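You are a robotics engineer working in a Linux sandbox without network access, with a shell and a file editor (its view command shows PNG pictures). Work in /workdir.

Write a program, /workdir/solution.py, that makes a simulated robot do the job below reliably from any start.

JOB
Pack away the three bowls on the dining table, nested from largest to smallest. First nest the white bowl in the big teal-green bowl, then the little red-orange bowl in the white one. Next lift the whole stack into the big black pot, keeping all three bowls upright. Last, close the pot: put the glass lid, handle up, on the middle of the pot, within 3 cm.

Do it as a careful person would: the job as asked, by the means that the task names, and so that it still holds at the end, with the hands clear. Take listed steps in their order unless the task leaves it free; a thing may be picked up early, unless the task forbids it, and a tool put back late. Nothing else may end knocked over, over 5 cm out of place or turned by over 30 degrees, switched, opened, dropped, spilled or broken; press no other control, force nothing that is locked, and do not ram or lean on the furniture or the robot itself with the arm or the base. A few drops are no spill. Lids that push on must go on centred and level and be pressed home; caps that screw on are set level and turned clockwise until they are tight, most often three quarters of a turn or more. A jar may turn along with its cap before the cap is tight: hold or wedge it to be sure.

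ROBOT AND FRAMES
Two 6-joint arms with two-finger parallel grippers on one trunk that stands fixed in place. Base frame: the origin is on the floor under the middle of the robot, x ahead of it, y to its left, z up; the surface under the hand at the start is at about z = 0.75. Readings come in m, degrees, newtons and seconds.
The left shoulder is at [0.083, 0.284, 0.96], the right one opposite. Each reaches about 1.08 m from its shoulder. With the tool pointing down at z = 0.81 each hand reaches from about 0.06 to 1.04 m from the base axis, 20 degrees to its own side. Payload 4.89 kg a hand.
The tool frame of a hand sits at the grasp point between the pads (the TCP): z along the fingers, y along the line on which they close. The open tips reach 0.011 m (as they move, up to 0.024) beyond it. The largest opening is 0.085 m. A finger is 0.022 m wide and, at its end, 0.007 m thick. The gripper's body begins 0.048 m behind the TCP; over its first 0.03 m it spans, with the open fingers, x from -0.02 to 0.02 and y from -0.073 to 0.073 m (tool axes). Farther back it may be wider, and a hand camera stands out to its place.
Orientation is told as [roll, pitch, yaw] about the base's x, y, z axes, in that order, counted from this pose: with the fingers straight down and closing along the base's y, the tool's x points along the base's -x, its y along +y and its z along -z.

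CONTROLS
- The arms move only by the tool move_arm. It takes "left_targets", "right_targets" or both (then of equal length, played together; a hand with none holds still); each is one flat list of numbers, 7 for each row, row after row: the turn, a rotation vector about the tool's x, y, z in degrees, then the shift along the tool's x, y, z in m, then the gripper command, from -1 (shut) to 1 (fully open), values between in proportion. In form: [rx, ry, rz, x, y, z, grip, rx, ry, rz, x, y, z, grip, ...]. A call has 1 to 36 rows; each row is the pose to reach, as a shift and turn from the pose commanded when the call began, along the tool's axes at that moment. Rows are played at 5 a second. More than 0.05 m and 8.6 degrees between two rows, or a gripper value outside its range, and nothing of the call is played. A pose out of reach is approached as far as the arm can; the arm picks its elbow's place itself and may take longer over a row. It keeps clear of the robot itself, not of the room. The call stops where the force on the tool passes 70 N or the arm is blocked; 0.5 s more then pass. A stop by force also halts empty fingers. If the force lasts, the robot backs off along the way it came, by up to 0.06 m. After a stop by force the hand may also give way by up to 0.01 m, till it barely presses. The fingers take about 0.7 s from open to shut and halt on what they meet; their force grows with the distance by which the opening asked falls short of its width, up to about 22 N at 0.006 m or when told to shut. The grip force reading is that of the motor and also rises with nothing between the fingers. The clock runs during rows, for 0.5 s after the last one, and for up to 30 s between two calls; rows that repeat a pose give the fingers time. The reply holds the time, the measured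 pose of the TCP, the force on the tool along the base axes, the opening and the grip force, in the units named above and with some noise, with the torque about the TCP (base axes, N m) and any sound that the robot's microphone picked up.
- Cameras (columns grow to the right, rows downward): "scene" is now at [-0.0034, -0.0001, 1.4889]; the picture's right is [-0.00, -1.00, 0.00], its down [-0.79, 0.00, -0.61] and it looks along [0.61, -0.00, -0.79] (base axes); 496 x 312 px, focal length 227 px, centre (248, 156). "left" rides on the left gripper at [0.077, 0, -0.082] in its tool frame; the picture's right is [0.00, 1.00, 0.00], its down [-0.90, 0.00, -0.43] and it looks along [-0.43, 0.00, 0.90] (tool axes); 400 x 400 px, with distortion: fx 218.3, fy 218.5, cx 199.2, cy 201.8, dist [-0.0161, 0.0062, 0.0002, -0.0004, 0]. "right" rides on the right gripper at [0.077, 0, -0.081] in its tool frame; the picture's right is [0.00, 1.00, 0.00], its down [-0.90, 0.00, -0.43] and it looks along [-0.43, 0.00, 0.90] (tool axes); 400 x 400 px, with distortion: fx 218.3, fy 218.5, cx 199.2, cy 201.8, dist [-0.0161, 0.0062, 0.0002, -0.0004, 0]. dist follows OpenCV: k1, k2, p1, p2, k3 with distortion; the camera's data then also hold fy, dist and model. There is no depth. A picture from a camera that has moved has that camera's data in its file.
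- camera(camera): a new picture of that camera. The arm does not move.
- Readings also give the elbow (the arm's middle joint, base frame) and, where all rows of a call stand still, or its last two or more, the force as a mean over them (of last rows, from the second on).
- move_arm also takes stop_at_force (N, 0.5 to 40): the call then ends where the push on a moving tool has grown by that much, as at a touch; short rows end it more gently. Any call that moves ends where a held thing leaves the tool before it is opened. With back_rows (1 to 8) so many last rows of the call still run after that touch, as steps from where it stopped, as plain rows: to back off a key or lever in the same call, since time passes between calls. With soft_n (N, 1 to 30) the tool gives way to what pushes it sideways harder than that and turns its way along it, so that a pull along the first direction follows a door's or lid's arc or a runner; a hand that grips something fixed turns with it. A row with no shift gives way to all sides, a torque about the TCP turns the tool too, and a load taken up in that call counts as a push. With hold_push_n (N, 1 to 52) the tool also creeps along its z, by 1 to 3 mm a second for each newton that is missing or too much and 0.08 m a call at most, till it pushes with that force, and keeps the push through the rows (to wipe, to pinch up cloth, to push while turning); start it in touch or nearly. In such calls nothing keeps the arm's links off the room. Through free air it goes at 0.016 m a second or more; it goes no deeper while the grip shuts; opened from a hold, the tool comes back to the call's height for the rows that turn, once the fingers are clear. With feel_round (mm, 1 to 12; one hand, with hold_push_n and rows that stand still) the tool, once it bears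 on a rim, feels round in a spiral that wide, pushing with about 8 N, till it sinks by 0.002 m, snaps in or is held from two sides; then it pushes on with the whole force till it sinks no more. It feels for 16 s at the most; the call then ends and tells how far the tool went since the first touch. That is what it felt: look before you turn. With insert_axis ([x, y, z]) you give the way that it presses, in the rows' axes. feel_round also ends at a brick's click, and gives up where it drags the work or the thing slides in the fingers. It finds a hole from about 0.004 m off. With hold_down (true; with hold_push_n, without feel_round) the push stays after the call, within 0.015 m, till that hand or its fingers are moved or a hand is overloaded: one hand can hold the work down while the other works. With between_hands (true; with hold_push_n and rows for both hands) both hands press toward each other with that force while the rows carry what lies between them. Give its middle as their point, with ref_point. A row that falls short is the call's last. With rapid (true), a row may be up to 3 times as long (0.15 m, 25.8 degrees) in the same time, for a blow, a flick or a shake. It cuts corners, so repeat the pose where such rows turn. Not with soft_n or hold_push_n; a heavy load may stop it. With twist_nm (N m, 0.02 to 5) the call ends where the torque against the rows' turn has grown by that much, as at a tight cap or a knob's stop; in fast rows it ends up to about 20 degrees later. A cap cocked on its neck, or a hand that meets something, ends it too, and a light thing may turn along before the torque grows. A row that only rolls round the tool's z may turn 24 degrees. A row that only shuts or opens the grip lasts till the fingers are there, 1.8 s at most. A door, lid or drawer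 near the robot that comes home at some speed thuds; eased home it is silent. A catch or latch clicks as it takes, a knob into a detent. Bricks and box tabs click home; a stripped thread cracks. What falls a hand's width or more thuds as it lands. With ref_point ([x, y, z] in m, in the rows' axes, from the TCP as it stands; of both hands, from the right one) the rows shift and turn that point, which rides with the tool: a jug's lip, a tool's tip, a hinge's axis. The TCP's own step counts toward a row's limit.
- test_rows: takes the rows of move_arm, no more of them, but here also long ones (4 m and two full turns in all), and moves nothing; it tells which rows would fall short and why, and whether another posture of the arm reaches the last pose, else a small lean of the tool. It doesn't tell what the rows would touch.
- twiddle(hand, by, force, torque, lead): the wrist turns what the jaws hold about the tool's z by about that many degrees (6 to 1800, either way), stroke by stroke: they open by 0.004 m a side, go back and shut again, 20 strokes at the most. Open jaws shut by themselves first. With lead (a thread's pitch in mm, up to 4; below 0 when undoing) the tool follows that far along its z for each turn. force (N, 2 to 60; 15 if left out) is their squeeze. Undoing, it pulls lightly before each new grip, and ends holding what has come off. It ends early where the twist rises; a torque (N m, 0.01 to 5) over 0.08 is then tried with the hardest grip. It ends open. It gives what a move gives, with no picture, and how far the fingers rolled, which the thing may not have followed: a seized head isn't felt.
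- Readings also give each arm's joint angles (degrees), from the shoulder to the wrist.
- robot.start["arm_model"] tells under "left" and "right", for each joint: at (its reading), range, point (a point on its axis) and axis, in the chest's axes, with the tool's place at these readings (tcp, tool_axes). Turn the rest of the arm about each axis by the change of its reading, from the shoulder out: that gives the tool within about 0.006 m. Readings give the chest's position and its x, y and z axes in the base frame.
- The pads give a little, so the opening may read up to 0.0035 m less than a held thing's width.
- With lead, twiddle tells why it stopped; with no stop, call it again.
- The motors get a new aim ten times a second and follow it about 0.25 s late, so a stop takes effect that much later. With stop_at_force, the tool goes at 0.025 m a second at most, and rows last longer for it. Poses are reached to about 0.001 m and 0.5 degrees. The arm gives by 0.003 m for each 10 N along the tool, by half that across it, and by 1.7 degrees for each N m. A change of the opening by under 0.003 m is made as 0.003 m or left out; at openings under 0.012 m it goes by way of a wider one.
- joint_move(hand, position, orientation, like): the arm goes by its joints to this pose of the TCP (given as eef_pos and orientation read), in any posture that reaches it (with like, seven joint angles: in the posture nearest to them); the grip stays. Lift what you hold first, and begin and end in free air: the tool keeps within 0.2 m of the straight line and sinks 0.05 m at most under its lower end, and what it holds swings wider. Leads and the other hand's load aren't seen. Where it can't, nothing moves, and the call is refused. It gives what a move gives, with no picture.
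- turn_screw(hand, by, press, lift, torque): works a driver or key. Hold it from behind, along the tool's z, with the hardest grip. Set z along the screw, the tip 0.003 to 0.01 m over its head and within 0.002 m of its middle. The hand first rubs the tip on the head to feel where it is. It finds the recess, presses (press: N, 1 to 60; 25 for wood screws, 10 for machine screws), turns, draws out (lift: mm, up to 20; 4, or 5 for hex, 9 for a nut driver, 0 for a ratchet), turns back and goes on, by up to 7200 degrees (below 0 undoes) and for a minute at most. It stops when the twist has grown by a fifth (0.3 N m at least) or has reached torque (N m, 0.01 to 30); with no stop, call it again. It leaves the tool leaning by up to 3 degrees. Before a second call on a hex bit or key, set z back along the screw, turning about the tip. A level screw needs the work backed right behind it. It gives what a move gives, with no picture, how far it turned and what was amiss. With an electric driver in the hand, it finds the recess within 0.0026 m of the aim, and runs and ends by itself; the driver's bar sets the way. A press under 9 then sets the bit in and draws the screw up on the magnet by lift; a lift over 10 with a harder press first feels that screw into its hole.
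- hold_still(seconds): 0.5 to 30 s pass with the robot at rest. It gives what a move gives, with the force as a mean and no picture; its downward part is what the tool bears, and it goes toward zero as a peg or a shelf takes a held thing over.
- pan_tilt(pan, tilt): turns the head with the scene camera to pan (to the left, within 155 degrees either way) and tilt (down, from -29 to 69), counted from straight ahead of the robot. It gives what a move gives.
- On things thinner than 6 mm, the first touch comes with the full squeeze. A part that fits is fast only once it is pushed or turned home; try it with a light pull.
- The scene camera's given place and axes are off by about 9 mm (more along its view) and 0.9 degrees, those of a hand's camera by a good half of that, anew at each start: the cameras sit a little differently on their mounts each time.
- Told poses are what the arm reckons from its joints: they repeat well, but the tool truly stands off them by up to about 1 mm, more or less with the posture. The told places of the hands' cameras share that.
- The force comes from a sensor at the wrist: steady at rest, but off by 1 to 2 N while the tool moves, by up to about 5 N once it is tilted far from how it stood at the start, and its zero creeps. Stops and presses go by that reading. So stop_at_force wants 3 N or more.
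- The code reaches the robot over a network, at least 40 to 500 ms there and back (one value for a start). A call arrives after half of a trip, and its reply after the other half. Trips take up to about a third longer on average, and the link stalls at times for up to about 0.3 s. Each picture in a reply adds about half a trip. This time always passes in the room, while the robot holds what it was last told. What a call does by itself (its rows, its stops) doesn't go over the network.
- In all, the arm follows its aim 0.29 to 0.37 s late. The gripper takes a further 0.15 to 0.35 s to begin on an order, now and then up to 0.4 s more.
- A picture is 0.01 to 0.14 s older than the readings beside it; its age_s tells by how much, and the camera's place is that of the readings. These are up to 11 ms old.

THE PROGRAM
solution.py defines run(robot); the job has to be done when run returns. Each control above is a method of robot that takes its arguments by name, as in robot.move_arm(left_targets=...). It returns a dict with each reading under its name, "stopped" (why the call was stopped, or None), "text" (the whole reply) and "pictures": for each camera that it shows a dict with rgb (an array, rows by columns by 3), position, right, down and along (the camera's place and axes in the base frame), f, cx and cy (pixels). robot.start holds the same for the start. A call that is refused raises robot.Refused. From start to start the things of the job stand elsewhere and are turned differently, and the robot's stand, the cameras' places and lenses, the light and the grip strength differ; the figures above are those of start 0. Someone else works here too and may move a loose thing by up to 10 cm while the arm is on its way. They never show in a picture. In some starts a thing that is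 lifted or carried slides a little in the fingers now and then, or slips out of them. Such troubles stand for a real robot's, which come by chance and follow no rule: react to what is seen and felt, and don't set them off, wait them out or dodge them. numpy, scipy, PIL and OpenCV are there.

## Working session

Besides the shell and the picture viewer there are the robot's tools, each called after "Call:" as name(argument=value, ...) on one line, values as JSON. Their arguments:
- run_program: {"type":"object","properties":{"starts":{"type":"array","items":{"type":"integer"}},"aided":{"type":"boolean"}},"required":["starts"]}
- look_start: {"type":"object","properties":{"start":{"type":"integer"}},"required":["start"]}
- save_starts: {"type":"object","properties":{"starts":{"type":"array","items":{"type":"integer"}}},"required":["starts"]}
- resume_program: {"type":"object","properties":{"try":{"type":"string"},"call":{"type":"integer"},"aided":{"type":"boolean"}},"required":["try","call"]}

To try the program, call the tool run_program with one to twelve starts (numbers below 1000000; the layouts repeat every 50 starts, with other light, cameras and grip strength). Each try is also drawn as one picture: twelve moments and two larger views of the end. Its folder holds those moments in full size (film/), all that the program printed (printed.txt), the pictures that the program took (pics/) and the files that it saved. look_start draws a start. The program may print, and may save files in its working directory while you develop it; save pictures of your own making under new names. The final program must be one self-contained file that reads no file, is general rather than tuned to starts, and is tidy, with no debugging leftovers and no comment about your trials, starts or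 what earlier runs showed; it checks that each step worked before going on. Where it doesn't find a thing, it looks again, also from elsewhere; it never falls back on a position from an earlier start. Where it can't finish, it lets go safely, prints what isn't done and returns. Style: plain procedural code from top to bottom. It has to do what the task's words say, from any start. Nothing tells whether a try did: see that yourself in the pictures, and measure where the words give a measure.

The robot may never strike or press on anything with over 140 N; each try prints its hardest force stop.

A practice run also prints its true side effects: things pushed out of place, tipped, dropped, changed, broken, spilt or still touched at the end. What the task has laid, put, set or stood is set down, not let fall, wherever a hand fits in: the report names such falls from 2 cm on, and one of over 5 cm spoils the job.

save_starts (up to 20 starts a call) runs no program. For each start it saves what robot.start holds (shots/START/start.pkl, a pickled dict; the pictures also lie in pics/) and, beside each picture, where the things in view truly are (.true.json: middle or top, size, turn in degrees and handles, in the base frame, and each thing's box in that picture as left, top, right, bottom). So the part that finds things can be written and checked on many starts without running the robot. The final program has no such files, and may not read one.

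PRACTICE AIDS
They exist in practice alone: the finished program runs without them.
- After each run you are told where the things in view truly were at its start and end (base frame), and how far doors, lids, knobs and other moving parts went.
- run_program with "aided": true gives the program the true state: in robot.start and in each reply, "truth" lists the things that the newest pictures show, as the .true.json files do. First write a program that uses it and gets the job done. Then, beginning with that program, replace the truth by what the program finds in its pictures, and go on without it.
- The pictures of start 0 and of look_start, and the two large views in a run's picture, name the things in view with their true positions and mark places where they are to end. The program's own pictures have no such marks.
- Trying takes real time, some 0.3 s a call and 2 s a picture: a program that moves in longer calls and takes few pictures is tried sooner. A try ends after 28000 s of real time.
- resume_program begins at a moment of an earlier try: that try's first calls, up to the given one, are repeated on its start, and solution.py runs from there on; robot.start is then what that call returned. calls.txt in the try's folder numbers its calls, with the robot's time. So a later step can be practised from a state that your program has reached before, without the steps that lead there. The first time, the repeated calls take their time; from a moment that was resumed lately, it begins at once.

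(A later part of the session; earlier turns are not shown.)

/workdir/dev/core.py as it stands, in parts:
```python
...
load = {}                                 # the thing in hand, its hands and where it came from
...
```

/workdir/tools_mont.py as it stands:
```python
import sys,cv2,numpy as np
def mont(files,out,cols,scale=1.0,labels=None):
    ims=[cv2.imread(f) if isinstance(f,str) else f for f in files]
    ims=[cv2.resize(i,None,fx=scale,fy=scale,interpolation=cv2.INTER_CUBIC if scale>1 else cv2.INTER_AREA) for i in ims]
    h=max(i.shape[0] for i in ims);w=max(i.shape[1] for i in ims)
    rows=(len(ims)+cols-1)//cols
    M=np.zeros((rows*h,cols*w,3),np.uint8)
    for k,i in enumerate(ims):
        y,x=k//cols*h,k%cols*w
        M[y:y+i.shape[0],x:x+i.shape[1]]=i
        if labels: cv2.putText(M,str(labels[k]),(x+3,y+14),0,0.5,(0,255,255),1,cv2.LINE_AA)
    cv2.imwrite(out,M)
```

Call:
run_program(starts=[76,53], aided=true)

```text
start 76: the program ran to its end; ended at 391 s after 255 calls; force stops 0; side effects: none; picture: runs/023_start76/film.png
truly, at the start (base frame, m): soup bowl middle [0.322, 0.311, 0.783], turned 164.0 degrees; snack bowl middle [0.386, 0.038, 0.796], turned 1.0 degrees; salsa bowl middle [0.56, 0.37, 0.772], turned 90.0 degrees; stock pot top [0.644, 0.039, 0.755], turned 89.0 degrees; pot lid middle [0.401, -0.287, 0.783], turned 88.0 degrees; stock pot middle [0.644, 0.039, 0.816], turned 89.0 degrees; domino middle [0.684, 0.462, 0.754], turned -129.0 degrees; domino middle [0.642, 0.493, 0.754], turned 164.0 degrees; domino middle [0.594, 0.46, 0.754], turned 152.0 degrees; domino middle [0.709, 0.404, 0.754], turned 158.0 degrees; domino middle [0.577, 0.51, 0.754], turned -118.0 degrees; domino middle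 [0.768, 0.427, 0.754], turned -20.0 degrees; domino middle [0.532, 0.461, 0.754], turned 137.0 degrees; domino middle [0.768, 0.507, 0.754], turned -72.0 degrees; domino middle [0.514, 0.409, 0.754], turned 160.0 degrees; domino middle [0.634, 0.578, 0.754], turned 126.0 degrees
truly, at the end (base frame, m): soup bowl middle [0.647, 0.038, 0.794], turned 163.0 degrees; snack bowl middle [0.644, 0.04, 0.8], turned -11.0 degrees; salsa bowl middle [0.646, 0.036, 0.79], turned 88.0 degrees; pot lid middle [0.644, 0.037, 0.916], turned 38.0 degrees; stock pot middle [0.644, 0.039, 0.816], turned 89.0 degrees; domino box middle [0.38, 0.6, 0.775], turned 94.0 degrees; domino middle [0.52, 0.511, 0.754], turned -176.0 degrees; domino middle [0.485, 0.597, 0.754], turned -26.0 degrees; domino middle [0.532, 0.461, 0.754], turned 137.0 degrees; domino middle [0.577, 0.51, 0.754], turned -118.0 degrees; domino middle [0.514, 0.409, 0.754], turned 160.0 degrees; domino middle [0.503, 0.641, 0.754], turned -84.0 degrees; domino middle [0.571, 0.581, 0.754], turned 157.0 degrees; domino middle [0.594, 0.46, 0.754], turned 152.0 degrees; domino middle [0.55, 0.644, 0.754], turned 123.0 degrees; domino middle [0.634, 0.578, 0.754], turned 126.0 degrees
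truly, parts that move: remote cooler key slides from 0 (shut) to 2 (open) mm: -0 at the start, -0 to -0 on the way, -0 at the end; remote warmer key slides from 0 (shut) to 2 (open) mm: -0 at the start, -0 to -0 on the way, -0 at the end; remote power key slides from 0 (shut) to 2 (open) mm: -0 at the start, -0 to -0 on the way, -0 at the end
Done: the bowls are nested in the closed pot.
clock 390.6 | t74 nest>set_in_bowl>lift>carry: row 5 (left hand): the held thing left  z0.91/1.10 | t144 none:white@track | t151 none:white@track | t151 none:teal@track

start 53: the program ran to its end; ended at 334 s after 194 calls; force stops 0; side effects: none; picture: runs/023_start53/film.png
truly, at the start (base frame, m): soup bowl middle [0.452, 0.214, 0.783], turned 50.0 degrees; snack bowl middle [0.463, -0.057, 0.796], turned -74.0 degrees; salsa bowl middle [0.66, 0.27, 0.772], turned 90.0 degrees; stock pot top [0.77, -0.02, 0.755], turned 90.0 degrees; pot lid middle [0.617, -0.376, 0.783], turned 70.0 degrees; stock pot middle [0.77, -0.02, 0.816], turned 90.0 degrees; domino middle [0.614, 0.309, 0.754], turned 160.0 degrees; domino middle [0.632, 0.361, 0.754], turned 137.0 degrees; domino middle [0.694, 0.36, 0.754], turned 152.0 degrees; domino middle [0.62, 0.411, 0.754], turned -176.0 degrees; domino middle [0.677, 0.41, 0.754], turned -118.0 degrees; domino middle [0.742, 0.393, 0.754], turned 164.0 degrees; domino middle [0.809, 0.304, 0.754], turned 158.0 degrees; domino middle [0.784, 0.362, 0.754], turned -129.0 degrees; domino box middle [0.48, 0.5, 0.775], turned 94.0 degrees
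truly, at the end (base frame, m): soup bowl middle [0.771, -0.028, 0.794], turned 40.0 degrees; snack bowl middle [0.769, -0.017, 0.8], turned -75.0 degrees; salsa bowl middle [0.769, -0.03, 0.79], turned 85.0 degrees; pot lid middle [0.769, -0.02, 0.916], turned 30.0 degrees; stock pot middle [0.77, -0.02, 0.816], turned 90.0 degrees; domino box middle [0.48, 0.5, 0.775], turned 94.0 degrees; domino middle [0.585, 0.497, 0.754], turned -26.0 degrees; domino middle [0.603, 0.541, 0.754], turned -84.0 degrees; domino middle [0.65, 0.544, 0.754], turned 123.0 degrees; domino middle [0.62, 0.411, 0.754], turned -176.0 degrees; domino middle [0.583, 0.683, 0.754], turned -53.0 degrees; domino middle [0.671, 0.481, 0.754], turned 157.0 degrees; domino middle [0.634, 0.672, 0.754], turned -86.0 degrees; domino middle [0.632, 0.361, 0.754], turned 137.0 degrees; domino middle [0.677, 0.41, 0.754], turned -118.0 degrees; domino middle [0.613, 0.311, 0.754], turned 160.0 degrees
truly, parts that move: remote cooler key slides from 0 (shut) to 2 (open) mm: -0 at the start, -0 to -0 on the way, -0 at the end; remote warmer key slides from 0 (shut) to 2 (open) mm: -0 at the start, -0 to -0 on the way, -0 at the end
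Done: the bowls are nested in the closed pot.
clock 333.8 | t253 MOVED lid 0.099
```

```bash
cd /workdir; grep -n "enter_pot\|set_in_pot" runs/023_start53/log.txt | cut -c1-190 | head -50; echo ------; awk '/t=6[0-9]\./,/t=190/' runs/023_start76/log.txt | cut -c1-230 | head -150
```

```text
142:#121 t=176.0 stow>set_in_pot>lift>carry left p=[0.4643, 0.0407, 0.8679] o=[-0.9, 0.0, 0.1] F=[0.9, -5.4, -5.0] T=[-0.35, -0.06, 0.09] w=0.0081 
143:#121 t=176.0 stow>set_in_pot>lift>carry right p=[0.4632, -0.1543, 0.8676] o=[1.1, -0.2, 0.1] F=[-0.3, 4.9, -4.2] T=[0.46, 0.12, 0.1] w=0.0081 
147:#122 pic31 left stow>set_in_pot>lift
148:#123 pic32 right stow>set_in_pot>lift
150:#124 t=179.3 stow>set_in_pot>lift>carry left p=[0.4639, 0.0406, 1.0011] o=[-0.8, 0.0, 0.2] F=[0.5, -6.6, -5.3] T=[-0.41, -0.06, 0.08] w=0.0081 
151:#124 t=179.3 stow>set_in_pot>lift>carry right p=[0.4631, -0.1544, 1.0007] o=[1.1, -0.1, 0.1] F=[-0.2, 6.7, -5.0] T=[0.4, 0.07, 0.1] w=0.0081 
152:#126 t=183.2 stow>set_in_pot>enter_pot>line_up>carry left p=[0.7699, 0.0768, 1.0005] o=[-0.8, 0.1, 0.2] F=[0.2, -6.9, -4.9] T=[-0.39, -0.13, 0.12] w=0.0081 
153:#126 t=183.2 stow>set_in_pot>enter_pot>line_up>carry right p=[0.7688, -0.1181, 1.0008] o=[1.1, 0.0, 0.2] F=[-0.8, 6.3, -4.6] T=[0.47, 0.03, 0.12] w=0.0081 
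157:#127 pic33 left stow>set_in_pot>enter_pot>line_up
158:#128 pic34 right stow>set_in_pot>enter_pot>line_up
160:#129 t=188.9 stow>set_in_pot>enter_pot>lower>lower>carry left p=[0.7699, 0.077, 0.9428] o=[-0.8, 0.1, 0.2] F=[0.9, -6.7, -4.8] T=[-0.43, -0.03, 0.14] w=0.0081 
161:#129 t=188.9 stow>set_in_pot>enter_pot>lower>lower>carry right p=[0.7689, -0.1183, 0.9442] o=[1.1, 0.0, 0.2] F=[-0.5, 7.1, -4.0] T=[0.33, 0.07, 0.14] w=0.0076 
162:#130 t=190.1 stow>set_in_pot>enter_pot>carry left p=[0.77, 0.0768, 0.9575] o=[-0.8, 0.1, 0.2] F=[0.9, -7.1, -5.0] T=[-0.38, -0.02, 0.08] w=0.0081 
163:#130 t=190.1 stow>set_in_pot>enter_pot>carry right p=[0.769, -0.1183, 0.9586] o=[1.1, 0.0, 0.1] F=[-0.3, 7.2, -4.6] T=[0.37, 0.08, 0.08] w=0.0076 
164:#132 t=191.6 stow>set_in_pot>enter_pot>line_up>carry left p=[0.7697, 0.0776, 0.958] o=[-0.8, 0.1, 0.2] F=[1.4, -7.1, -5.1] T=[-0.35, 0.0, 0.13] w=0.0081 
165:#132 t=191.6 stow>set_in_pot>enter_pot>line_up>carry right p=[0.7687, -0.1177, 0.9589] o=[1.1, 0.0, 0.2] F=[-1.2, 7.3, -4.6] T=[0.33, 0.02, 0.12] w=0.0076 
169:#133 pic35 left stow>set_in_pot>enter_pot>line_up
170:#134 pic36 right stow>set_in_pot>enter_pot>line_up
172:#135 t=196.7 stow>set_in_pot>enter_pot>lower>lower>carry left p=[0.7697, 0.0776, 0.9133] o=[-0.8, 0.1, 0.2] F=[0.2, -6.9, -4.4] T=[-0.39, -0.09, 0.1] w=0.0081 
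173:#135 t=196.7 stow>set_in_pot>enter_pot>lower>lower>carry right p=[0.7683, -0.1175, 0.9139] o=[1.1, -0.1, 0.1] F=[0.5, 6.7, -4.1] T=[0.42, 0.17, 0.09] w=0.0076 
174:#137 t=198.2 stow>set_in_pot>enter_pot>line_up>carry left p=[0.7699, 0.0775, 0.9134] o=[-0.8, 0.1, 0.3] F=[0.5, -7.2, -4.4] T=[-0.41, -0.11, 0.17] w=0.0081 
175:#137 t=198.2 stow>set_in_pot>enter_pot>line_up>carry right p=[0.7691, -0.1175, 0.9139] o=[1.1, 0.0, 0.2] F=[0.0, 7.1, -4.1] T=[0.41, 0.18, 0.15] w=0.0076 
179:#138 pic37 left stow>set_in_pot>enter_pot>line_up
180:#139 pic38 right stow>set_in_pot>enter_pot>line_up
182:#140 t=203.5 stow>set_in_pot>lower>lower>carry left p=[0.7701, 0.0773, 0.8641] o=[-0.9, 0.1, 0.3] F=[-0.4, -4.1, 0.8] T=[-0.13, -0.08, 0.05] w=0.0081 STOP stopped in row 19 (right hand):
183:#140 t=203.5 stow>set_in_pot>lower>lower>carry right p=[0.7689, -0.1178, 0.8647] o=[0.9, -0.1, 0.2] F=[-1.8, 3.0, 0.8] T=[0.16, 0.11, 0.02] w=0.0081 STOP stopped in row 19 (right hand): 
184:#141 t=205.3 stow>set_in_pot>let_go>grip left p=[0.7697, 0.0768, 0.8653] o=[-0.7, 0.1, 0.5] F=[-0.8, -2.6, 2.1] T=[0.24, -0.07, 0.01] w=0.0127 
185:#141 t=205.3 stow>set_in_pot>let_go>grip right p=[0.7696, -0.1182, 0.866] o=[0.7, 0.0, 0.2] F=[1.5, 3.1, 2.3] T=[-0.17, 0.15, -0.01] w=0.0127 
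186:#142 t=207.2 stow>set_in_pot>let_go left p=[0.77, 0.0789, 0.9242] o=[-0.2, 0.1, 0.0] F=[-0.6, -0.4, -0.3] T=[0.05, -0.09, -0.02] w=0.0135 
187:#142 t=207.2 stow>set_in_pot>let_go right p=[0.77, -0.1202, 0.925] o=[0.1, 0.0, -0.3] F=[0.3, 0.6, 0.2] T=[-0.07, 0.04, -0.01] w=0.0135 
------
#46 t=60.3 nest>take>travel left p=[0.3218, 0.3989, 0.9306] o=[-13.7, -0.2, 0.1] F=[0.2, 0.1, -0.3] T=[-0.01, 0.02, -0.01] w=0.0283 
#47 t=64.0 nest>take>travel left p=[0.3224, 0.3991, 0.8784] o=[-13.7, -0.1, 0.1] F=[-0.4, -0.3, -0.1] T=[0.04, -0.07, 0.02] w=0.0283 
#48 pic13 left nest>take
      spot white left span 0.12 geo 0.48 cpu 0.1 [0.3215 0.3107 0.8132] tilt 0.3 ERR [-0.5 -0.3] dz -0.1 truetilt 0
#49 t=68.5 nest>take left p=[0.321, 0.3847, 0.8191] o=[-13.6, 0.3, 0.1] F=[0.2, 0.2, -0.1] T=[-0.03, 0.04, 0.01] w=0.0283 
#50 pic14 left nest>take
      spot white left span 0.006 geo 0.19 cpu 0.1 [0.3236 0.3101 0.8129] tilt 0.2 ERR [1.6 -0.9] dz -0.4 truetilt 0
#51 t=70.1 nest>take>grip left p=[0.3209, 0.3843, 0.8195] o=[-14.1, 0.2, -0.1] F=[-1.0, -0.9, 1.5] T=[-0.38, -0.1, -0.1] w=0.0041 
#52 t=71.8 nest>set_in_bowl>lift>carry left p=[0.3205, 0.3844, 0.8437] o=[-13.3, 0.4, 0.1] F=[0.1, 0.2, -2.9] T=[0.18, 0.03, -0.01] w=0.0036 
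      TRUE white [0.323, 0.314, 0.802] yaw 165.0 tilt 4 [0.763, 0.841]
#53 pic15 left nest>set_in_bowl>lift
      spot white left span 0.025 geo 0.14 cpu 0.2 [0.3242 0.3119 0.8316] tilt 3.1 ERR [1.2 -2.1] dz 5.3 truetilt 4
#54 t=73.7 nest>set_in_bowl>lift>carry left p=[0.3274, 0.3581, 0.9126] o=[-13.4, 0.2, 0.1] F=[0.2, -0.3, 0.0] T=[0.03, 0.01, -0.01] w=0.0 STOP stopped in row 5 (left hand): the held thing left the tool; the commanded pose is now t
#55 t=75.2 nest>put_back>let_go>grip left p=[0.3274, 0.3581, 0.9124] o=[-13.5, 0.3, 0.1] F=[0.0, -0.3, -0.3] T=[0.03, 0.01, -0.01] w=0.0199 
#56 t=77.0 nest>put_back>let_go left p=[0.3274, 0.3717, 0.9709] o=[-13.5, 0.3, 0.1] F=[0.4, -0.5, 0.5] T=[0.08, 0.06, -0.02] w=0.0199 
#57 t=78.7 nest>nested>find>look_down>travel left p=[0.3275, 0.372, 1.0005] o=[-13.3, 0.1, 0.1] F=[0.1, -0.8, -0.9] T=[0.09, 0.02, -0.02] w=0.0852 
#58 t=81.4 nest>nested>find>look_down>travel left p=[0.3862, 0.0373, 0.9995] o=[-0.3, 0.1, -49.4] F=[-0.2, -0.3, 0.4] T=[0.05, 0.0, -0.01] w=0.0852 
      TRUE white [0.324, 0.336, 0.783] yaw 165.0 tilt 0 [0.75, 0.815]
#59 pic16 left nest>nested>find>look_down
      spot teal left span 0.18 geo 0.41 cpu 0.3 [0.3864 0.0375 0.8400] tilt 1.1 ERR [0.4 -0.5] dz 0.6 truetilt 0
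      spot white left span 0.04 geo 0.05 cpu 0.5 NONE
#60 t=84.7 nest>find>look_down>travel left p=[0.3469, 0.2781, 0.9506] o=[-0.1, -0.3, -26.4] F=[0.5, -0.3, 0.2] T=[0.03, 0.07, 0.0] w=0.0852 
#61 pic17 left nest>find>look_down
#62 t=86.4 nest>find>look_down left p=[0.383, 0.3494, 0.9804] o=[0.2, 0.3, -26.5] F=[0.0, 0.1, -0.1] T=[-0.03, -0.01, -0.02] w=0.0852 
#63 pic18 left nest>find>look_down
      spot white left+left span 0.03 geo 0.46 cpu 16.0 [0.3240 0.3358 0.8138] tilt 1.3 ERR [-0.0 -0.2] dz 0.5 truetilt 0
#64 t=106.5 nest>find>look_down>travel left p=[0.3652, 0.323, 0.9502] o=[0.0, -0.1, -17.6] F=[0.0, -0.3, -0.5] T=[0.03, 0.01, -0.02] w=0.0852 
#65 pic19 left nest>find>look_down
#66 t=108.2 nest>find>look_down left p=[0.3888, 0.3985, 0.9799] o=[-0.1, -0.1, -17.7] F=[-0.3, 0.2, 0.1] T=[-0.04, -0.05, -0.02] w=0.0852 
#67 pic20 left nest>find>look_down
      spot white left+left span 0.03 geo 0.46 cpu 17.3 [0.3234 0.3357 0.8135] tilt 0.4 ERR [-0.6 -0.3] dz 0.2 truetilt 0
#69 reach nest>free_sides>in_reach left hand would fall short: row 1, 2 (row 1: the arm would meet the robot's body; short by 0.015 m and 7.0 degrees; no clear posture reaches the last pose from here; it does with the tool turned 
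#71 reach nest>free_sides>in_reach left hand would fall short: row 1, 2 (row 1: the arm would meet the robot's body; short by 0.039 m and 24.0 degrees; no clear posture reaches the last pose from here; it does with the tool turned
#73 reach nest>free_sides>in_reach left hand would fall short: row 2 (row 2: the arm would meet the robot's body; short by 0.085 m and 0.0 degrees; another posture of the arm reaches the last pose)
#82 t=132.2 nest>take>travel left p=[0.3236, 0.4239, 0.93] o=[-13.5, 0.3, -0.1] F=[0.4, -0.3, -0.1] T=[0.05, 0.04, 0.0] w=0.0276 
#83 t=135.8 nest>take>travel left p=[0.3239, 0.4229, 0.8777] o=[-13.4, 0.3, -0.1] F=[0.2, 0.4, 0.3] T=[-0.04, 0.03, 0.01] w=0.0276 
#84 pic21 left nest>take
      spot white left span 0.12 geo 0.48 cpu 0.1 [0.3229 0.3355 0.8132] tilt 0.4 ERR [-1.1 -0.5] dz -0.1 truetilt 0
#85 t=139.9 nest>take left p=[0.3232, 0.4086, 0.8196] o=[-14.0, -0.1, -0.1] F=[0.1, 0.1, 0.4] T=[0.0, 0.02, 0.01] w=0.0276 
#86 pic22 left nest>take
      spot white left span 0.006 geo 0.20 cpu 0.1 [0.3249 0.3349 0.8130] tilt 0.4 ERR [0.9 -1.1] dz -0.3 truetilt 0
#87 t=141.8 nest>take>grip left p=[0.3233, 0.4084, 0.8198] o=[-14.5, 0.0, 0.0] F=[0.9, -1.4, 1.3] T=[-0.29, 0.12, 0.05] w=0.0036 
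#88 t=143.6 nest>set_in_bowl>lift>carry left p=[0.3227, 0.4092, 0.8446] o=[-13.8, -0.1, -0.1] F=[-0.4, -0.3, -2.7] T=[0.2, -0.04, 0.01] w=0.0041 
      TRUE white [0.322, 0.34, 0.788] yaw 165.0 tilt 9 [0.742, 0.834]
#89 pic23 left nest>set_in_bowl>lift
      spot white left span 0.025 geo 0.03 cpu 0.2 NONE
#90 t=146.2 nest>set_in_bowl>lift>carry left p=[0.3347, 0.3507, 0.9389] o=[-13.9, 0.0, -0.1] F=[0.4, -0.3, -3.3] T=[0.21, 0.05, -0.02] w=0.0053 
#91 t=147.3 nest>set_in_bowl>carry left p=[0.3349, 0.3513, 0.939] o=[-10.5, -0.4, -0.1] F=[0.3, -0.5, -2.9] T=[0.24, 0.04, 0.0] w=0.0053 
#93 t=150.6 nest>set_in_bowl>line_up>carry left p=[0.388, 0.1051, 0.9421] o=[-10.1, -0.3, 0.0] F=[-0.5, 5.7, 1.2] T=[0.34, 0.02, 0.03] w=0.0053 
      TRUE white [0.388, 0.048, 0.87] yaw 166.0 tilt 23 [0.805, 0.935]
      TRUE teal [0.4, -0.108, 0.796] yaw -9.0 tilt 0 [0.75, 0.841]
      TRUE lid [0.401, -0.291, 0.783] yaw 87.0 tilt 0 [0.75, 0.817]
#94 pic24 left nest>set_in_bowl>line_up
      spot white left span 0.025 geo 0.06 cpu 0.2 NONE
      spot teal left span 0.13 geo 0.00 cpu 0.0 NONE
#95 t=152.4 nest>put_back>carry left p=[0.3877, 0.1046, 0.9805] o=[-10.4, -0.3, -0.1] F=[0.1, -0.2, -3.0] T=[0.12, 0.0, 0.0] w=0.0055 
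#96 t=153.5 nest>put_back>carry left p=[0.3876, 0.1048, 0.9807] o=[-13.9, 0.2, -0.1] F=[0.4, -0.3, -2.7] T=[0.16, 0.05, -0.01] w=0.0055 
#97 t=157.0 nest>put_back>carry left p=[0.3237, 0.4085, 0.9789] o=[-14.0, 0.1, 0.0] F=[0.4, -0.2, -2.8] T=[0.15, 0.04, -0.01] w=0.0055 
#98 t=164.6 nest>put_back>lower>lower>carry left p=[0.3234, 0.4084, 0.8837] o=[-14.0, 0.1, 0.0] F=[-0.4, 0.3, -3.3] T=[0.09, -0.06, 0.02] w=0.0055 STOP stopped in row 35 (left hand): the force on the tool changed by as much as was
#99 t=165.9 nest>put_back>let_go>grip left p=[0.3234, 0.4085, 0.8838] o=[-14.0, 0.1, 0.0] F=[-0.1, 0.5, 0.0] T=[0.02, 0.0, 0.0] w=0.0259 
#100 t=167.6 nest>put_back>let_go left p=[0.3234, 0.4221, 0.9424] o=[-14.0, 0.1, 0.0] F=[0.4, -0.3, -0.1] T=[0.05, 0.05, -0.01] w=0.0259 
#101 t=169.5 nest>nested>find>look_down>travel left p=[0.3232, 0.4229, 0.9994] o=[-14.2, -0.1, 0.0] F=[0.2, -0.1, -0.4] T=[0.01, 0.02, -0.01] w=0.0852 
#102 t=172.5 nest>nested>find>look_down>travel left p=[0.3864, 0.0367, 0.9989] o=[-0.1, 0.3, -49.5] F=[0.1, -0.3, 0.2] T=[0.02, 0.02, 0.0] w=0.0852 
      TRUE white [0.323, 0.389, 0.783] yaw 165.0 tilt 0 [0.75, 0.815]
#103 pic25 left nest>nested>find>look_down
      spot teal left span 0.18 geo 0.45 cpu 0.3 [0.4003 -0.1088 0.8390] tilt 0.5 ERR [0.3 -0.8] dz -0.4 truetilt 0
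#104 t=174.9 nest>nested>find>look_down>travel left p=[0.4003, -0.1083, 0.9997] o=[0.0, 0.0, -57.3] F=[0.8, 0.8, -0.1] T=[-0.11, 0.12, -0.02] w=0.0852 
#105 pic26 left nest>nested>find>look_down
      spot teal left span 0.18 geo 0.39 cpu 0.3 [0.4006 -0.1086 0.8400] tilt 0.9 ERR [0.6 -0.6] dz 0.6 truetilt 0
      spot white left span 0.04 geo 0.04 cpu 0.5 NONE
#106 t=179.0 nest>find>look_down>travel left p=[0.3649, 0.3219, 0.95] o=[-0.2, -0.3, -18.0] F=[-0.2, 0.2, 0.0] T=[-0.04, -0.03, 0.01] w=0.0852 
#107 pic27 left nest>find>look_down
      spot white left span 0.18 geo 0.48 cpu 0.2 [0.3234 0.3892 0.8131] tilt 1.3 ERR [0.4 0.2] dz -0.2 truetilt 0
#108 t=180.8 nest>find>look_down>travel left p=[0.3774, 0.3829, 0.9506] o=[0.2, 0.3, -6.6] F=[0.5, -0.1, 0.1] T=[0.02, 0.07, -0.01] w=0.0852 
#109 pic28 left nest>find>look_down
      spot white left span 0.18 geo 0.47 cpu 0.3 [0.3236 0.3892 0.8131] tilt 1.1 ERR [0.6 0.2] dz -0.2 truetilt 0
#111 reach nest>free_sides>in_reach left hand would fall short: row 2 (row 2: the arm would meet the robot's body; short by 0.119 m and 0.0 degrees; no clear posture reaches the last pose from here; it does with the tool turned by
#113 reach nest>free_sides>in_reach left hand would fall short: row 1, 2 (row 1: the arm would meet the robot's body; short by 0.047 m and 28.0 degrees; no clear posture reaches the last pose from here; it does with the tool turne
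#115 reach nest>free_sides>in_reach left hand would fall short: row 1, 2 (row 1: the arm would meet the robot's body; short by 0.024 m and 22.0 degrees; no clear posture reaches the last pose from here; it does with the tool turne
#126 t=185.2 nest>take>travel left p=[0.3245, 0.4774, 0.9302] o=[-14.2, 1.0, 0.0] F=[0.2, 0.1, -0.3] T=[0.0, 0.03, -0.02] w=0.0283 
#127 t=189.0 nest>take>travel left p=[0.325, 0.4777, 0.8771] o=[-14.1, 1.0, 0.0] F=[0.2, 0.2, -0.4] T=[-0.03, 0.02, 0.02] w=0.0283 
#128 pic29 left nest>take
      spot white left span 0.12 geo 0.46 cpu 0.1 [0.3233 0.3888 0.8130] tilt 1.0 ERR [0.3 -0.2] dz -0.3 truetilt 0
#129 t=193.4 nest>take left p=[0.3233, 0.4626, 0.8182] o=[-14.1, 1.0, 0.0] F=[0.2, -0.2, 0.2] T=[0.04, 0.04, 0.0] w=0.0283 
#130 pic30 left nest>take
      spot white left span 0.006 geo 0.18 cpu 0.1 [0.3244 0.3882 0.8132] tilt 1.0 ERR [1.4 -0.8] dz -0.1 truetilt 0
#131 t=195.0 nest>take>grip left p=[0.3232, 0.4622, 0.8186] o=[-14.7, 1.0, -0.1] F=[0.0, -1.8, 1.4] T=[-0.3, 0.01, -0.02] w=0.0036 
#132 t=196.7 nest>set_in_bowl>lift>carry left p=[0.324, 0.4622, 0.8437] o=[-13.7, 1.0, 0.0] F=[0.0, -0.1, -3.3] T=[0.21, -0.01, -0.01] w=0.0036 
      TRUE white [0.324, 0.392, 0.803] yaw 165.0 tilt 3 [0.765, 0.841]
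#133 pic31 left nest>set_in_bowl>lift
      spot white left span 0.025 geo 0.17 cpu 0.2 [0.3244 0.3896 0.8328] tilt 2.2 ERR [0.4 -2.4] dz 4.5 truetilt 3
#134 t=199.7 nest>set_in_bowl>lift>carry left p=[0.3421, 0.3441, 0.9425] o=[-14.1, 1.0, 0.0] F=[0.0, -0.5, -3.6] T=[0.23, 0.0, -0.01] w=0.0036 
#135 t=200.8 nest>set_in_bowl>carry left p=[0.3422, 0.3438, 0.9429] o=[-10.0, 0.0, 0.1] F=[0.4, 0.3, -3.1] T=[0.14, 0.04, 0.0] w=0.0036 
#137 t=205.0 nest>set_in_bowl>line_up>carry left p=[0.4005, -0.0417, 0.9413] o=[-10.0, 0.0, 0.1] F=[0.3, 0.2, -2.5] T=[0.18, 0.04, -0.01] w=0.0036 
      TRUE white [0.401, -0.109, 0.897] yaw 165.0 tilt 7 [0.854, 0.94]
#138 pic32 left nest>set_in_bowl>line_up
      spot white left span 0.025 geo 0.13 cpu 0.2 [0.4005 -0.1134 0.9264] tilt 6.7 ERR [-0.5 -4.4] dz 9.1 truetilt 7
      spot teal left span 0.13 geo 0.33 cpu 0.1 [0.4003 -0.1081 0.8396] tilt 0.9 ERR [0.3 -0.1] dz 0.2 truetilt 0
#139 t=213.2 nest>set_in_bowl>lower>lower>carry left p=[0.4011, -0.0412, 0.8416] o=[-10.0, 0.0, 0.1] F=[0.6, 0.1, -3.4] T=[0.17, 0.08, 0.0] w=0.0036 
#140 t=214.8 nest>set_in_bowl>lower>lower>carry left p=[0.4013, -0.0413, 0.836] o=[-10.6, 0.0, 0.1] F=[-0.2, 0.1, -1.4] T=[-0.08, -0.02, 0.02] w=0.0031 STOP stopped in row 5 (left hand): the force on the tool changed by as much as
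#141 t=216.1 nest>set_in_bowl>let_go>grip left p=[0.4014, -0.0415, 0.836] o=[-9.6, -0.1, 0.1] F=[-0.5, 1.1, -0.6] T=[-0.11, -0.08, 0.01] w=0.012 
#142 t=217.8 nest>set_in_bowl>let_go left p=[0.401, -0.0313, 0.8954] o=[-9.7, -0.1, 0.1] F=[0.5, -0.4, -0.5] T=[0.05, 0.06, -0.02] w=0.012 
#143 t=219.4 nest>nested>find>look_down>travel left p=[0.4006, -0.0308, 0.9993] o=[-10.0, -0.2, 0.1] F=[0.3, -0.3, 0.0] T=[0.05, 0.03, -0.01] w=0.0852 
#144 t=222.1 nest>nested>find>look_down>travel left p=[0.4013, -0.1081, 1.0007] o=[-0.4, 0.2, -57.2] F=[-0.2, 0.7, -0.6] T=[-0.1, -0.02, 0.0] w=0.0852 
      TRUE white [0.402, -0.11, 0.789] yaw 165.0 tilt 0 [0.757, 0.822]
#145 pic33 left nest>nested>find>look_down
      spot teal left span 0.18 geo 0.45 cpu 0.3 [0.4004 -0.1084 0.8398] tilt 0.9 ERR [0.4 -0.4] dz 0.4 truetilt 0
      spot white left span 0.04 geo 0.50 cpu 0.2 [0.4019 -0.1105 0.8199] tilt 0.4 ERR [-0.1 -0.5] dz -0.4 truetilt 0
#146 t=224.0 nest>nested>find>look_down>travel left p=[0.4, -0.1089, 0.9992] o=[0.3, 0.3, -57.1] F=[0.3, 0.1, -0.3] T=[0.0, 0.04, -0.01] w=0.0852 
#147 pic34 left nest>nested>find>look_down
      spot teal left span 0.18 geo 0.42 cpu 0.3 [0.4004 -0.1083 0.8396] tilt 0.7 ERR [0.4 -0.3] dz 0.2 truetilt 0
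      spot white left span 0.04 geo 0.50 cpu 0.2 [0.4020 -0.1105 0.8201] tilt 0.5 ERR [0.0 -0.5] dz -0.2 truetilt 0
      spot red left span 0.04 geo 0.02 cpu 0.6 NONE
#148 t=228.8 nest>find>look_down>travel left p=[0.5596, 0.3812, 0.9285] o=[-0.3, 0.0, -4.7] F=[0.6, 0.3, 0.0] T=[-0.04, 0.06, -0.01] w=0.0852 
#149 pic35 left nest>find>look_down
      spot red left span 0.18 geo 0.43 cpu 0.2 [0.5601 0.3684 0.7907] tilt 0.4 ERR [0.1 -1.6] dz 0.2 truetilt 2
#166 t=232.9 nest>take>travel left p=[0.5601, 0.4315, 0.9307] o=[-13.6, 0.1, 0.1] F=[0.2, -0.1, -0.6] T=[-0.02, 0.02, -0.01] w=0.0283 
#167 t=237.5 nest>take>travel left p=[0.5602, 0.4317, 0.8583] o=[-13.6, 0.1, 0.1] F=[0.7, 0.2, -0.2] T=[-0.04, 0.07, -0.01] w=0.0283 
#168 pic36 left nest>take
      spot red left span 0.12 geo 0.42 cpu 0.1 [0.5598 0.3674 0.7902] tilt 0.5 ERR [-0.2 -2.6] dz -0.3 truetilt 2
#169 t=241.9 nest>take left p=[0.5606, 0.4168, 0.8007] o=[-13.6, 0.1, 0.1] F=[0.1, 0.1, -0.1] T=[-0.03, 0.0, 0.02] w=0.0283 
#170 pic37 left nest>take
      spot red left span 0.006 geo 0.46 cpu 0.1 [0.5606 0.3672 0.7903] tilt 0.5 ERR [0.6 -2.8] dz -0.2 truetilt 2
#171 t=243.5 nest>take>grip left p=[0.5607, 0.4168, 0.8011] o=[-14.1, 0.5, 0.1] F=[0.2, -0.3, 1.7] T=[-0.13, -0.12, 0.06] w=0.0065 
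#172 t=245.2 nest>set_in_bowl>lift>carry left p=[0.5603, 0.4165, 0.8259] o=[-13.6, 0.6, 0.0] F=[0.2, -0.2, -2.0] T=[0.06, 0.02, -0.02] w=0.0065 
      TRUE red [0.56, 0.369, 0.794] yaw 90.0 tilt 3 [0.768, 0.819]
#173 pic38 left nest>set_in_bowl>lift
      spot red left span 0.025 geo 0.30 cpu 0.2 [0.5598 0.3671 0.8119] tilt 2.0 ERR [-0.2 -1.9] dz 2.4 truetilt 3
#174 t=248.6 nest>set_in_bowl>lift>carry left p=[0.5231, 0.3033, 0.9659] o=[-13.6, 0.6, 0.0] F=[0.0, -0.1, -1.9] T=[0.06, 0.0, -0.01] w=0.0065 
#175 t=249.7 nest>set_in_bowl>carry left p=[0.5229, 0.3038, 0.9662] o=[-10.0, 0.2, 0.1] F=[0.1, -0.3, -1.1] T=[0.11, 0.01, 0.0] w=0.0065 
#177 t=254.0 nest>set_in_bowl>line_up>carry left p=[0.402, -0.0676, 0.9672] o=[-10.0, 0.2, 0.1] F=[0.5, 0.4, -2.3] T=[-0.02, 0.07, -0.02] w=0.0065 
      TRUE red [0.402, -0.114, 0.929] yaw 90.0 tilt 7 [0.901, 0.957]
#178 pic39 left nest>set_in_bowl>line_up
      spot red left span 0.025 geo 0.30 cpu 0.3 [0.4012 -0.1159 0.9480] tilt 6.2 ERR [-0.8 -1.9] dz 5.5 truetilt 7
      spot white left span 0.13 geo 0.47 cpu 0.1 [0.4016 -0.1107 0.8199] tilt 0.5 ERR [-0.4 -0.7] dz -0.4 truetilt 0
#179 t=262.3 nest>set_in_bowl>lower>lower>carry left p=[0.4024, -0.0679, 0.8674] o=[-10.0, 0.2, 0.1] F=[0.7, 0.2, -1.3] T=[0.03, 0.08, 0.01] w=0.0065 
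#180 t=266.3 nest>set_in_bowl>lower>lower>carry left p=[0.4019, -0.0679, 0.8253] o=[-10.0, 0.2, 0.0] F=[0.3, -0.3, -1.2] T=[0.02, 0.04, -0.01] w=0.0065 STOP stopped in row 17 (left hand): the force on the tool changed by as much a
#181 t=267.7 nest>set_in_bowl>let_go>grip left p=[0.4019, -0.0679, 0.8253] o=[-10.0, 0.2, 0.1] F=[0.3, 0.0, -0.8] T=[0.03, 0.02, 0.0] w=0.0161 
#182 t=269.4 nest>set_in_bowl>let_go left p=[0.4022, -0.0572, 0.8848] o=[-10.1, 0.2, 0.1] F=[0.5, -0.2, -1.2] T=[0.0, 0.05, 0.0] w=0.0161 
#183 t=271.0 nest>nested>find>look_down>travel left p=[0.4018, -0.057, 1.0001] o=[-10.2, 0.0, 0.1] F=[0.7, -0.2, -0.9] T=[0.01, 0.09, -0.02] w=0.0852 
#184 t=273.7 nest>nested>find>look_down>travel left p=[0.401, -0.1085, 0.9996] o=[0.1, 0.3, -57.5] F=[-0.1, 0.3, 0.0] T=[-0.04, -0.01, -0.01] w=0.0852 
      TRUE red [0.402, -0.113, 0.785] yaw 90.0 tilt 0 [0.764, 0.807]
#185 pic40 left nest>nested>find>look_down
      spot teal left span 0.18 geo 0.43 cpu 0.3 [0.4003 -0.1084 0.8395] tilt 0.7 ERR [0.3 -0.4] dz 0.1 truetilt 0
      spot white left span 0.04 geo 0.47 cpu 0.2 [0.4020 -0.1108 0.8198] tilt 0.5 ERR [-0.0 -0.8] dz -0.5 truetilt 0
      spot red left span 0.04 geo 0.41 cpu 0.2 [0.4019 -0.1130 0.8043] tilt 0.5 ERR [-0.1 -0.0] dz -1.2 truetilt 0
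#186 t=275.9 stow>stack_in_pot>find>look_down>travel left p=[0.4005, -0.108, 1.0702] o=[0.1, 0.3, -57.4] F=[0.3, -0.5, -0.3] T=[0.06, 0.02, -0.02] w=0.0852 
#187 t=278.5 stow>stack_in_pot>find>look_down>travel left p=[0.6448, 0.0381, 1.0693] o=[-0.2, -0.1, -33.1] F=[0.2, 0.0, 0.1] T=[-0.01, 0.03, -0.01] w=0.0852 
#188 pic41 left stow>stack_in_pot>find>look_down
      spot pot left span 0.18 geo 0.46 cpu 0.3 [0.6446 0.0385 0.8833] tilt 0.5 ERR [0.6 -0.5] dz -0.7 truetilt 0
```

View /workdir/runs/023_start76/film.png

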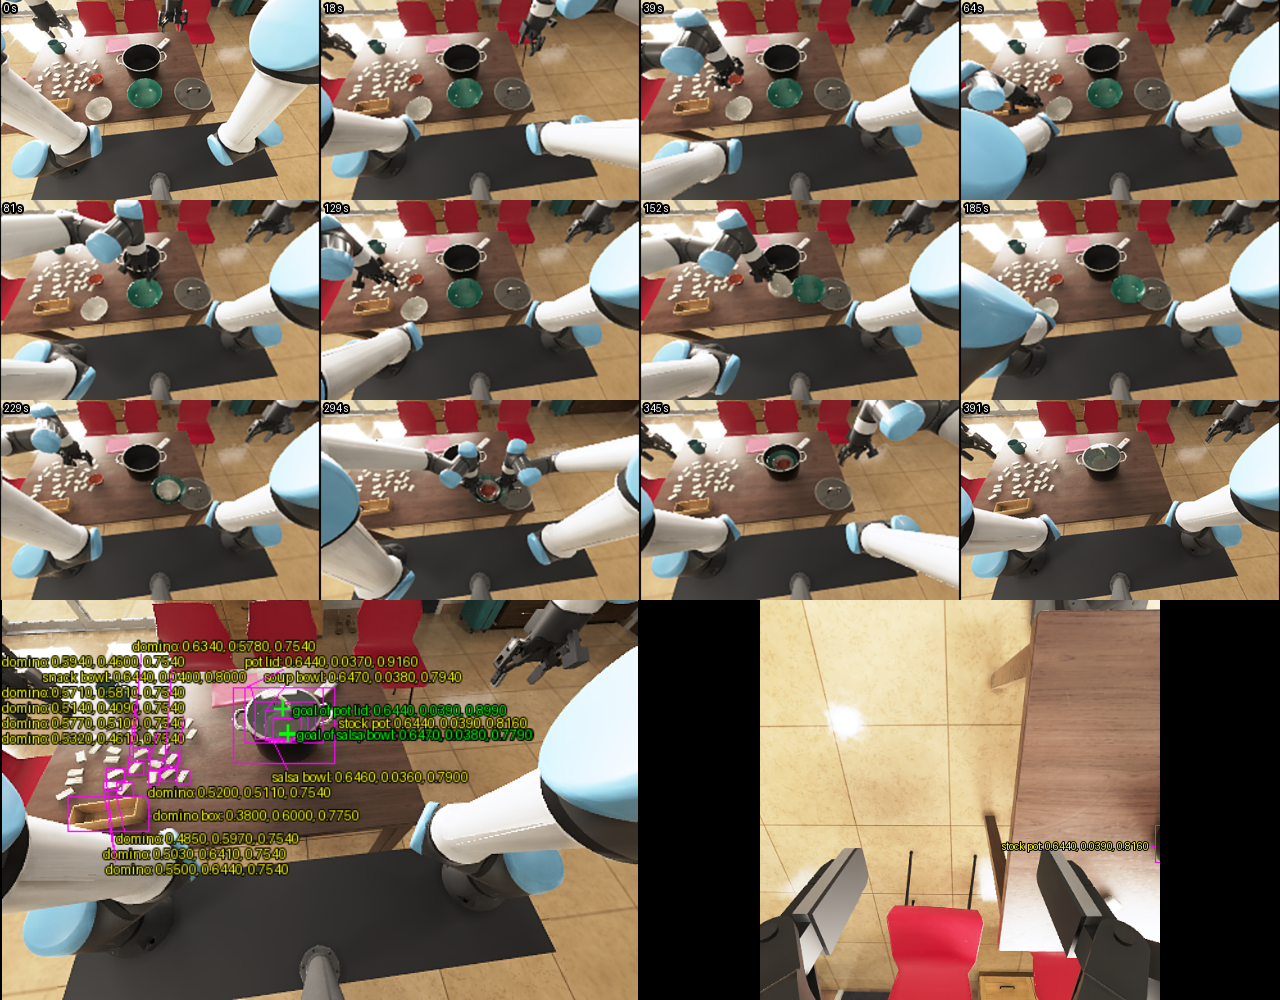

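```bash
cd /workdir; python3 - <<'E'
import pickle,cv2,numpy as np
L=pickle.load(open('runs/023_start76/log.pkl','rb'))
ims=[]
for i in (15,22,23,24,31,32):
    im=cv2.imdecode(L[i]['pic']['rgb'],1)[...,::-1].copy()
    cv2.putText(im,str(i),(5,20),0,0.7,(0,255,255),2); ims.append(im)
cv2.imwrite('/tmp/m.png',np.vstack([np.hstack(ims[:3]),np.hstack(ims[3:])]))
E
grep -l "left span 0.025 geo.*NONE" runs/0{1,2}*/log.txt; echo; grep -h "left span 0.025 geo" runs/0{1,2}*/log.txt | awk '{print $2, ($NF=="NONE")?"NONE":"ok"}' | sort | uniq -c; grep -h "left+right span 0.025 geo\|right span 0.025 geo" runs/0{1,2}*/log.txt | awk '{print $2, ($NF=="NONE")?"NONE":"ok"}' | sort | uniq -c
```

```text
runs/013_start57/log.txt
runs/013_start58/log.txt
runs/013_start60/log.txt
runs/013_start61/log.txt
runs/014_start62/log.txt
runs/015_start57/log.txt
runs/023_start76/log.txt

      2 red NONE
    106 red ok
      6 white NONE
    132 white ok
      3 lid NONE
     51 lid ok
     48 teal ok
```

View /tmp/m.png

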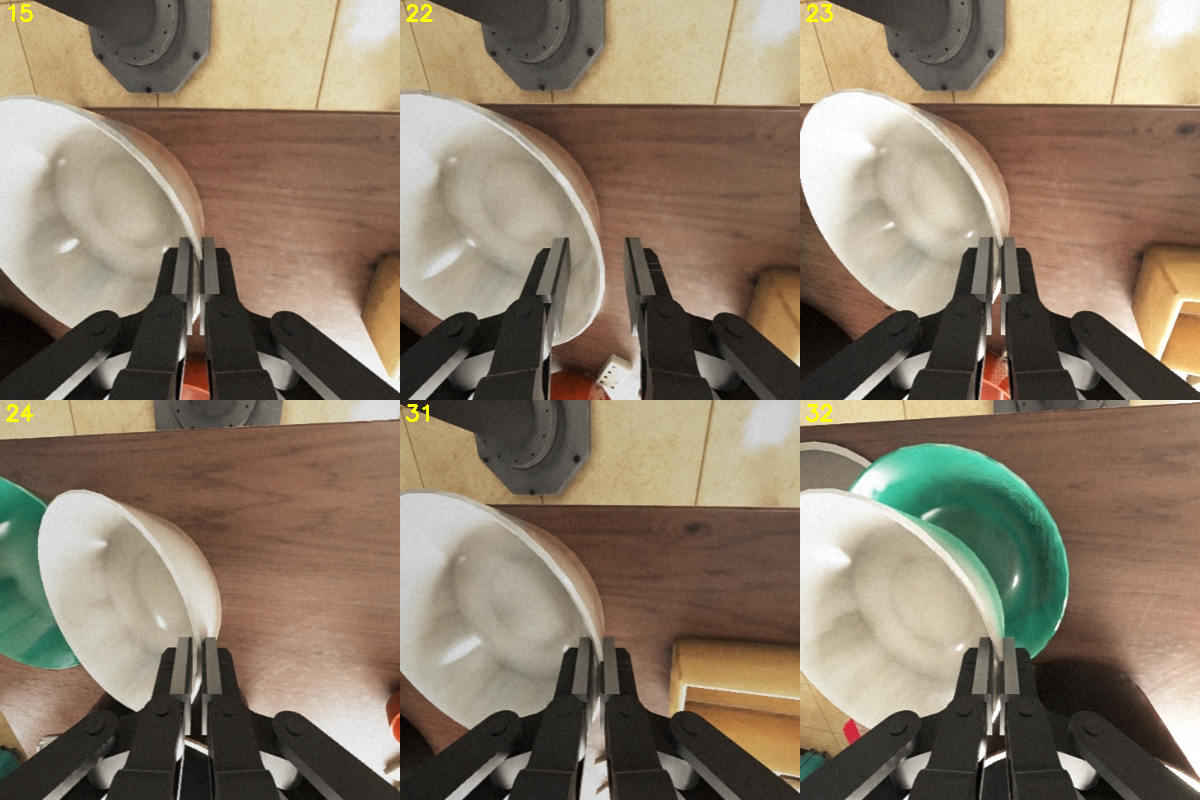

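```bash
cd /workdir; for f in $(grep -l "left span 0.025 geo.*NONE" runs/0{1,2}*/log.txt); do echo == $f; grep -B4 "span 0.025 geo.*NONE" $f | cut -c1-200; done; echo; grep -h "left span 0.025 geo" runs/0{1,2}*/log.txt | grep -v NONE | awk '{print $2,$7, "tilt",$14, $NF, "dz", $(NF-2)}' | sort -k6,6n | tail -15; cat dev/data.py | head -60
```

```text
== runs/013_start57/log.txt
#144 t=166.6 nest>take>grip left p=[0.584, 0.2938, 0.8002] o=[-15.4, 0.7, -0.3] F=[-0.6, -1.5, 1.5] T=[-0.07, -0.07, 0.02] w=0.0065 
#145 t=168.3 nest>set_in_bowl>lift>carry>carry left p=[0.584, 0.2939, 0.8251] o=[-15.0, 0.7, -0.3] F=[-0.4, -0.9, -1.8] T=[0.18, -0.05, -0.01] w=0.0065 
      TRUE red [0.583, 0.246, 0.795] yaw 92.0 tilt 2 [0.771, 0.818]
#146 pic34 left nest>set_in_bowl>lift
      spot red left span 0.025 geo 0.06 cpu 0.3 NONE
== runs/013_start58/log.txt
#230 t=260.7 nest>set_in_bowl>lift>carry>carry left p=[0.3498, 0.1672, 0.8474] o=[-16.2, 2.1, 69.9] F=[-0.4, 0.8, -3.5] T=[0.27, 0.11, 0.16] w=0.0053 
      TRUE white [0.416, 0.138, 0.811] yaw 169.0 tilt 17 [0.755, 0.866]
      TRUE teal [0.43, -0.024, 0.796] yaw 169.0 tilt 0 [0.75, 0.841]
#231 pic46 left nest>set_in_bowl>lift
      spot white left span 0.025 geo 0.03 cpu 0.2 NONE
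== runs/013_start60/log.txt
#184 t=204.8 nest>set_in_bowl>lift>carry>carry left p=[0.4031, 0.2138, 0.8447] o=[-14.9, 0.7, 70.4] F=[-1.4, 0.7, -5.6] T=[0.24, 0.09, 0.0] w=0.0061 
      TRUE white [0.469, 0.185, 0.805] yaw 155.0 tilt 4 [0.765, 0.845]
      TRUE teal [0.517, 0.018, 0.796] yaw 96.0 tilt 0 [0.749, 0.842]
#185 pic38 left nest>set_in_bowl>lift
      spot white left span 0.025 geo 0.04 cpu 0.2 NONE
== runs/013_start61/log.txt
#236 t=251.2 nest>set_in_bowl>lift>carry>carry left p=[0.3527, 0.266, 0.8398] o=[-15.0, 2.4, 69.9] F=[0.2, -0.7, -4.0] T=[0.16, 0.15, 0.01] w=0.0069 
      TRUE white [0.414, 0.236, 0.814] yaw 156.0 tilt 14 [0.764, 0.865]
      TRUE teal [0.403, 0.07, 0.796] yaw 101.0 tilt 0 [0.75, 0.841]
#237 pic48 left nest>set_in_bowl>lift
      spot white left span 0.025 geo 0.02 cpu 0.2 NONE
== runs/014_start62/log.txt
#97 t=188.0 nest>set_in_bowl>lift>carry>carry left p=[0.4593, 0.2561, 0.8288] o=[-31.1, -56.4, -60.8] F=[1.4, -0.5, -5.2] T=[-0.15, -0.08, -0.2] w=0.0053 
      TRUE white [0.397, 0.204, 0.822] yaw 5.0 tilt 56 [0.729, 0.914]
      TRUE teal [0.42, 0.038, 0.796] yaw -96.0 tilt 0 [0.75, 0.841]
#98 pic29 left nest>set_in_bowl>lift
      spot white left span 0.025 geo 0.05 cpu 0.2 NONE
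== runs/015_start57/log.txt
#172 t=232.9 nest>take>grip left p=[0.5424, 0.0665, 0.809] o=[-13.3, -30.2, -105.5] F=[0.3, 1.5, 1.1] T=[0.13, 0.08, -0.13] w=0.004 
#173 t=234.6 nest>set_in_bowl>lift>carry>carry left p=[0.5452, 0.0783, 0.8308] o=[-13.0, -30.2, -105.5] F=[-0.3, -0.8, -2.1] T=[0.08, -0.07, -0.05] w=0.0043 
      TRUE red [0.497, 0.068, 0.785] yaw 91.0 tilt 31 [0.735, 0.835]
#174 pic38 left nest>set_in_bowl>lift
      spot red left span 0.025 geo 0.01 cpu 0.2 NONE
== runs/023_start76/log.txt
#87 t=141.8 nest>take>grip left p=[0.3233, 0.4084, 0.8198] o=[-14.5, 0.0, 0.0] F=[0.9, -1.4, 1.3] T=[-0.29, 0.12, 0.05] w=0.0036 
#88 t=143.6 nest>set_in_bowl>lift>carry left p=[0.3227, 0.4092, 0.8446] o=[-13.8, -0.1, -0.1] F=[-0.4, -0.3, -2.7] T=[0.2, -0.04, 0.01] w=0.0041 
      TRUE white [0.322, 0.34, 0.788] yaw 165.0 tilt 9 [0.742, 0.834]
#89 pic23 left nest>set_in_bowl>lift
      spot white left span 0.025 geo 0.03 cpu 0.2 NONE
--
      TRUE white [0.388, 0.048, 0.87] yaw 166.0 tilt 23 [0.805, 0.935]
      TRUE teal [0.4, -0.108, 0.796] yaw -9.0 tilt 0 [0.75, 0.841]
      TRUE lid [0.401, -0.291, 0.783] yaw 87.0 tilt 0 [0.75, 0.817]
#94 pic24 left nest>set_in_bowl>line_up
      spot white left span 0.025 geo 0.06 cpu 0.2 NONE

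white 0.28 tilt 3.5 4 dz 5.0
white 0.28 tilt 7.2 7 dz 11.1
white 0.28 tilt 7.3 8 dz 12.2
white 0.28 tilt 7.7 8 dz 11.2
white 0.29 tilt 7.0 8 dz 13.2
white 0.30 tilt 3.2 3 dz 6.5
white 0.30 tilt 6.7 8 dz 1.2
white 0.31 tilt 2.9 4 dz 5.7
white 0.31 tilt 7.0 7 dz 12.6
white 0.32 tilt 4.3 5 dz 7.3
white 0.34 tilt 10.9 11 dz 21.0
white 0.34 tilt 3.6 4 dz 4.4
white 0.34 tilt 4.3 5 dz 10.9
white 0.38 tilt 10.4 11 dz 21.6
white 0.38 tilt 3.1 4 dz 5.8
import pickle,cv2,numpy as np,glob,json,sys
sys.path.insert(0,'/workdir')
from tools_mont import mont
def load(run):
    L=pickle.load(open(f'/workdir/runs/{run}/log.pkl','rb'))
    for e in L:
        if 'pic' in e: e['pic']['rgb']=cv2.imdecode(e['pic']['rgb'],1)
    return L
```

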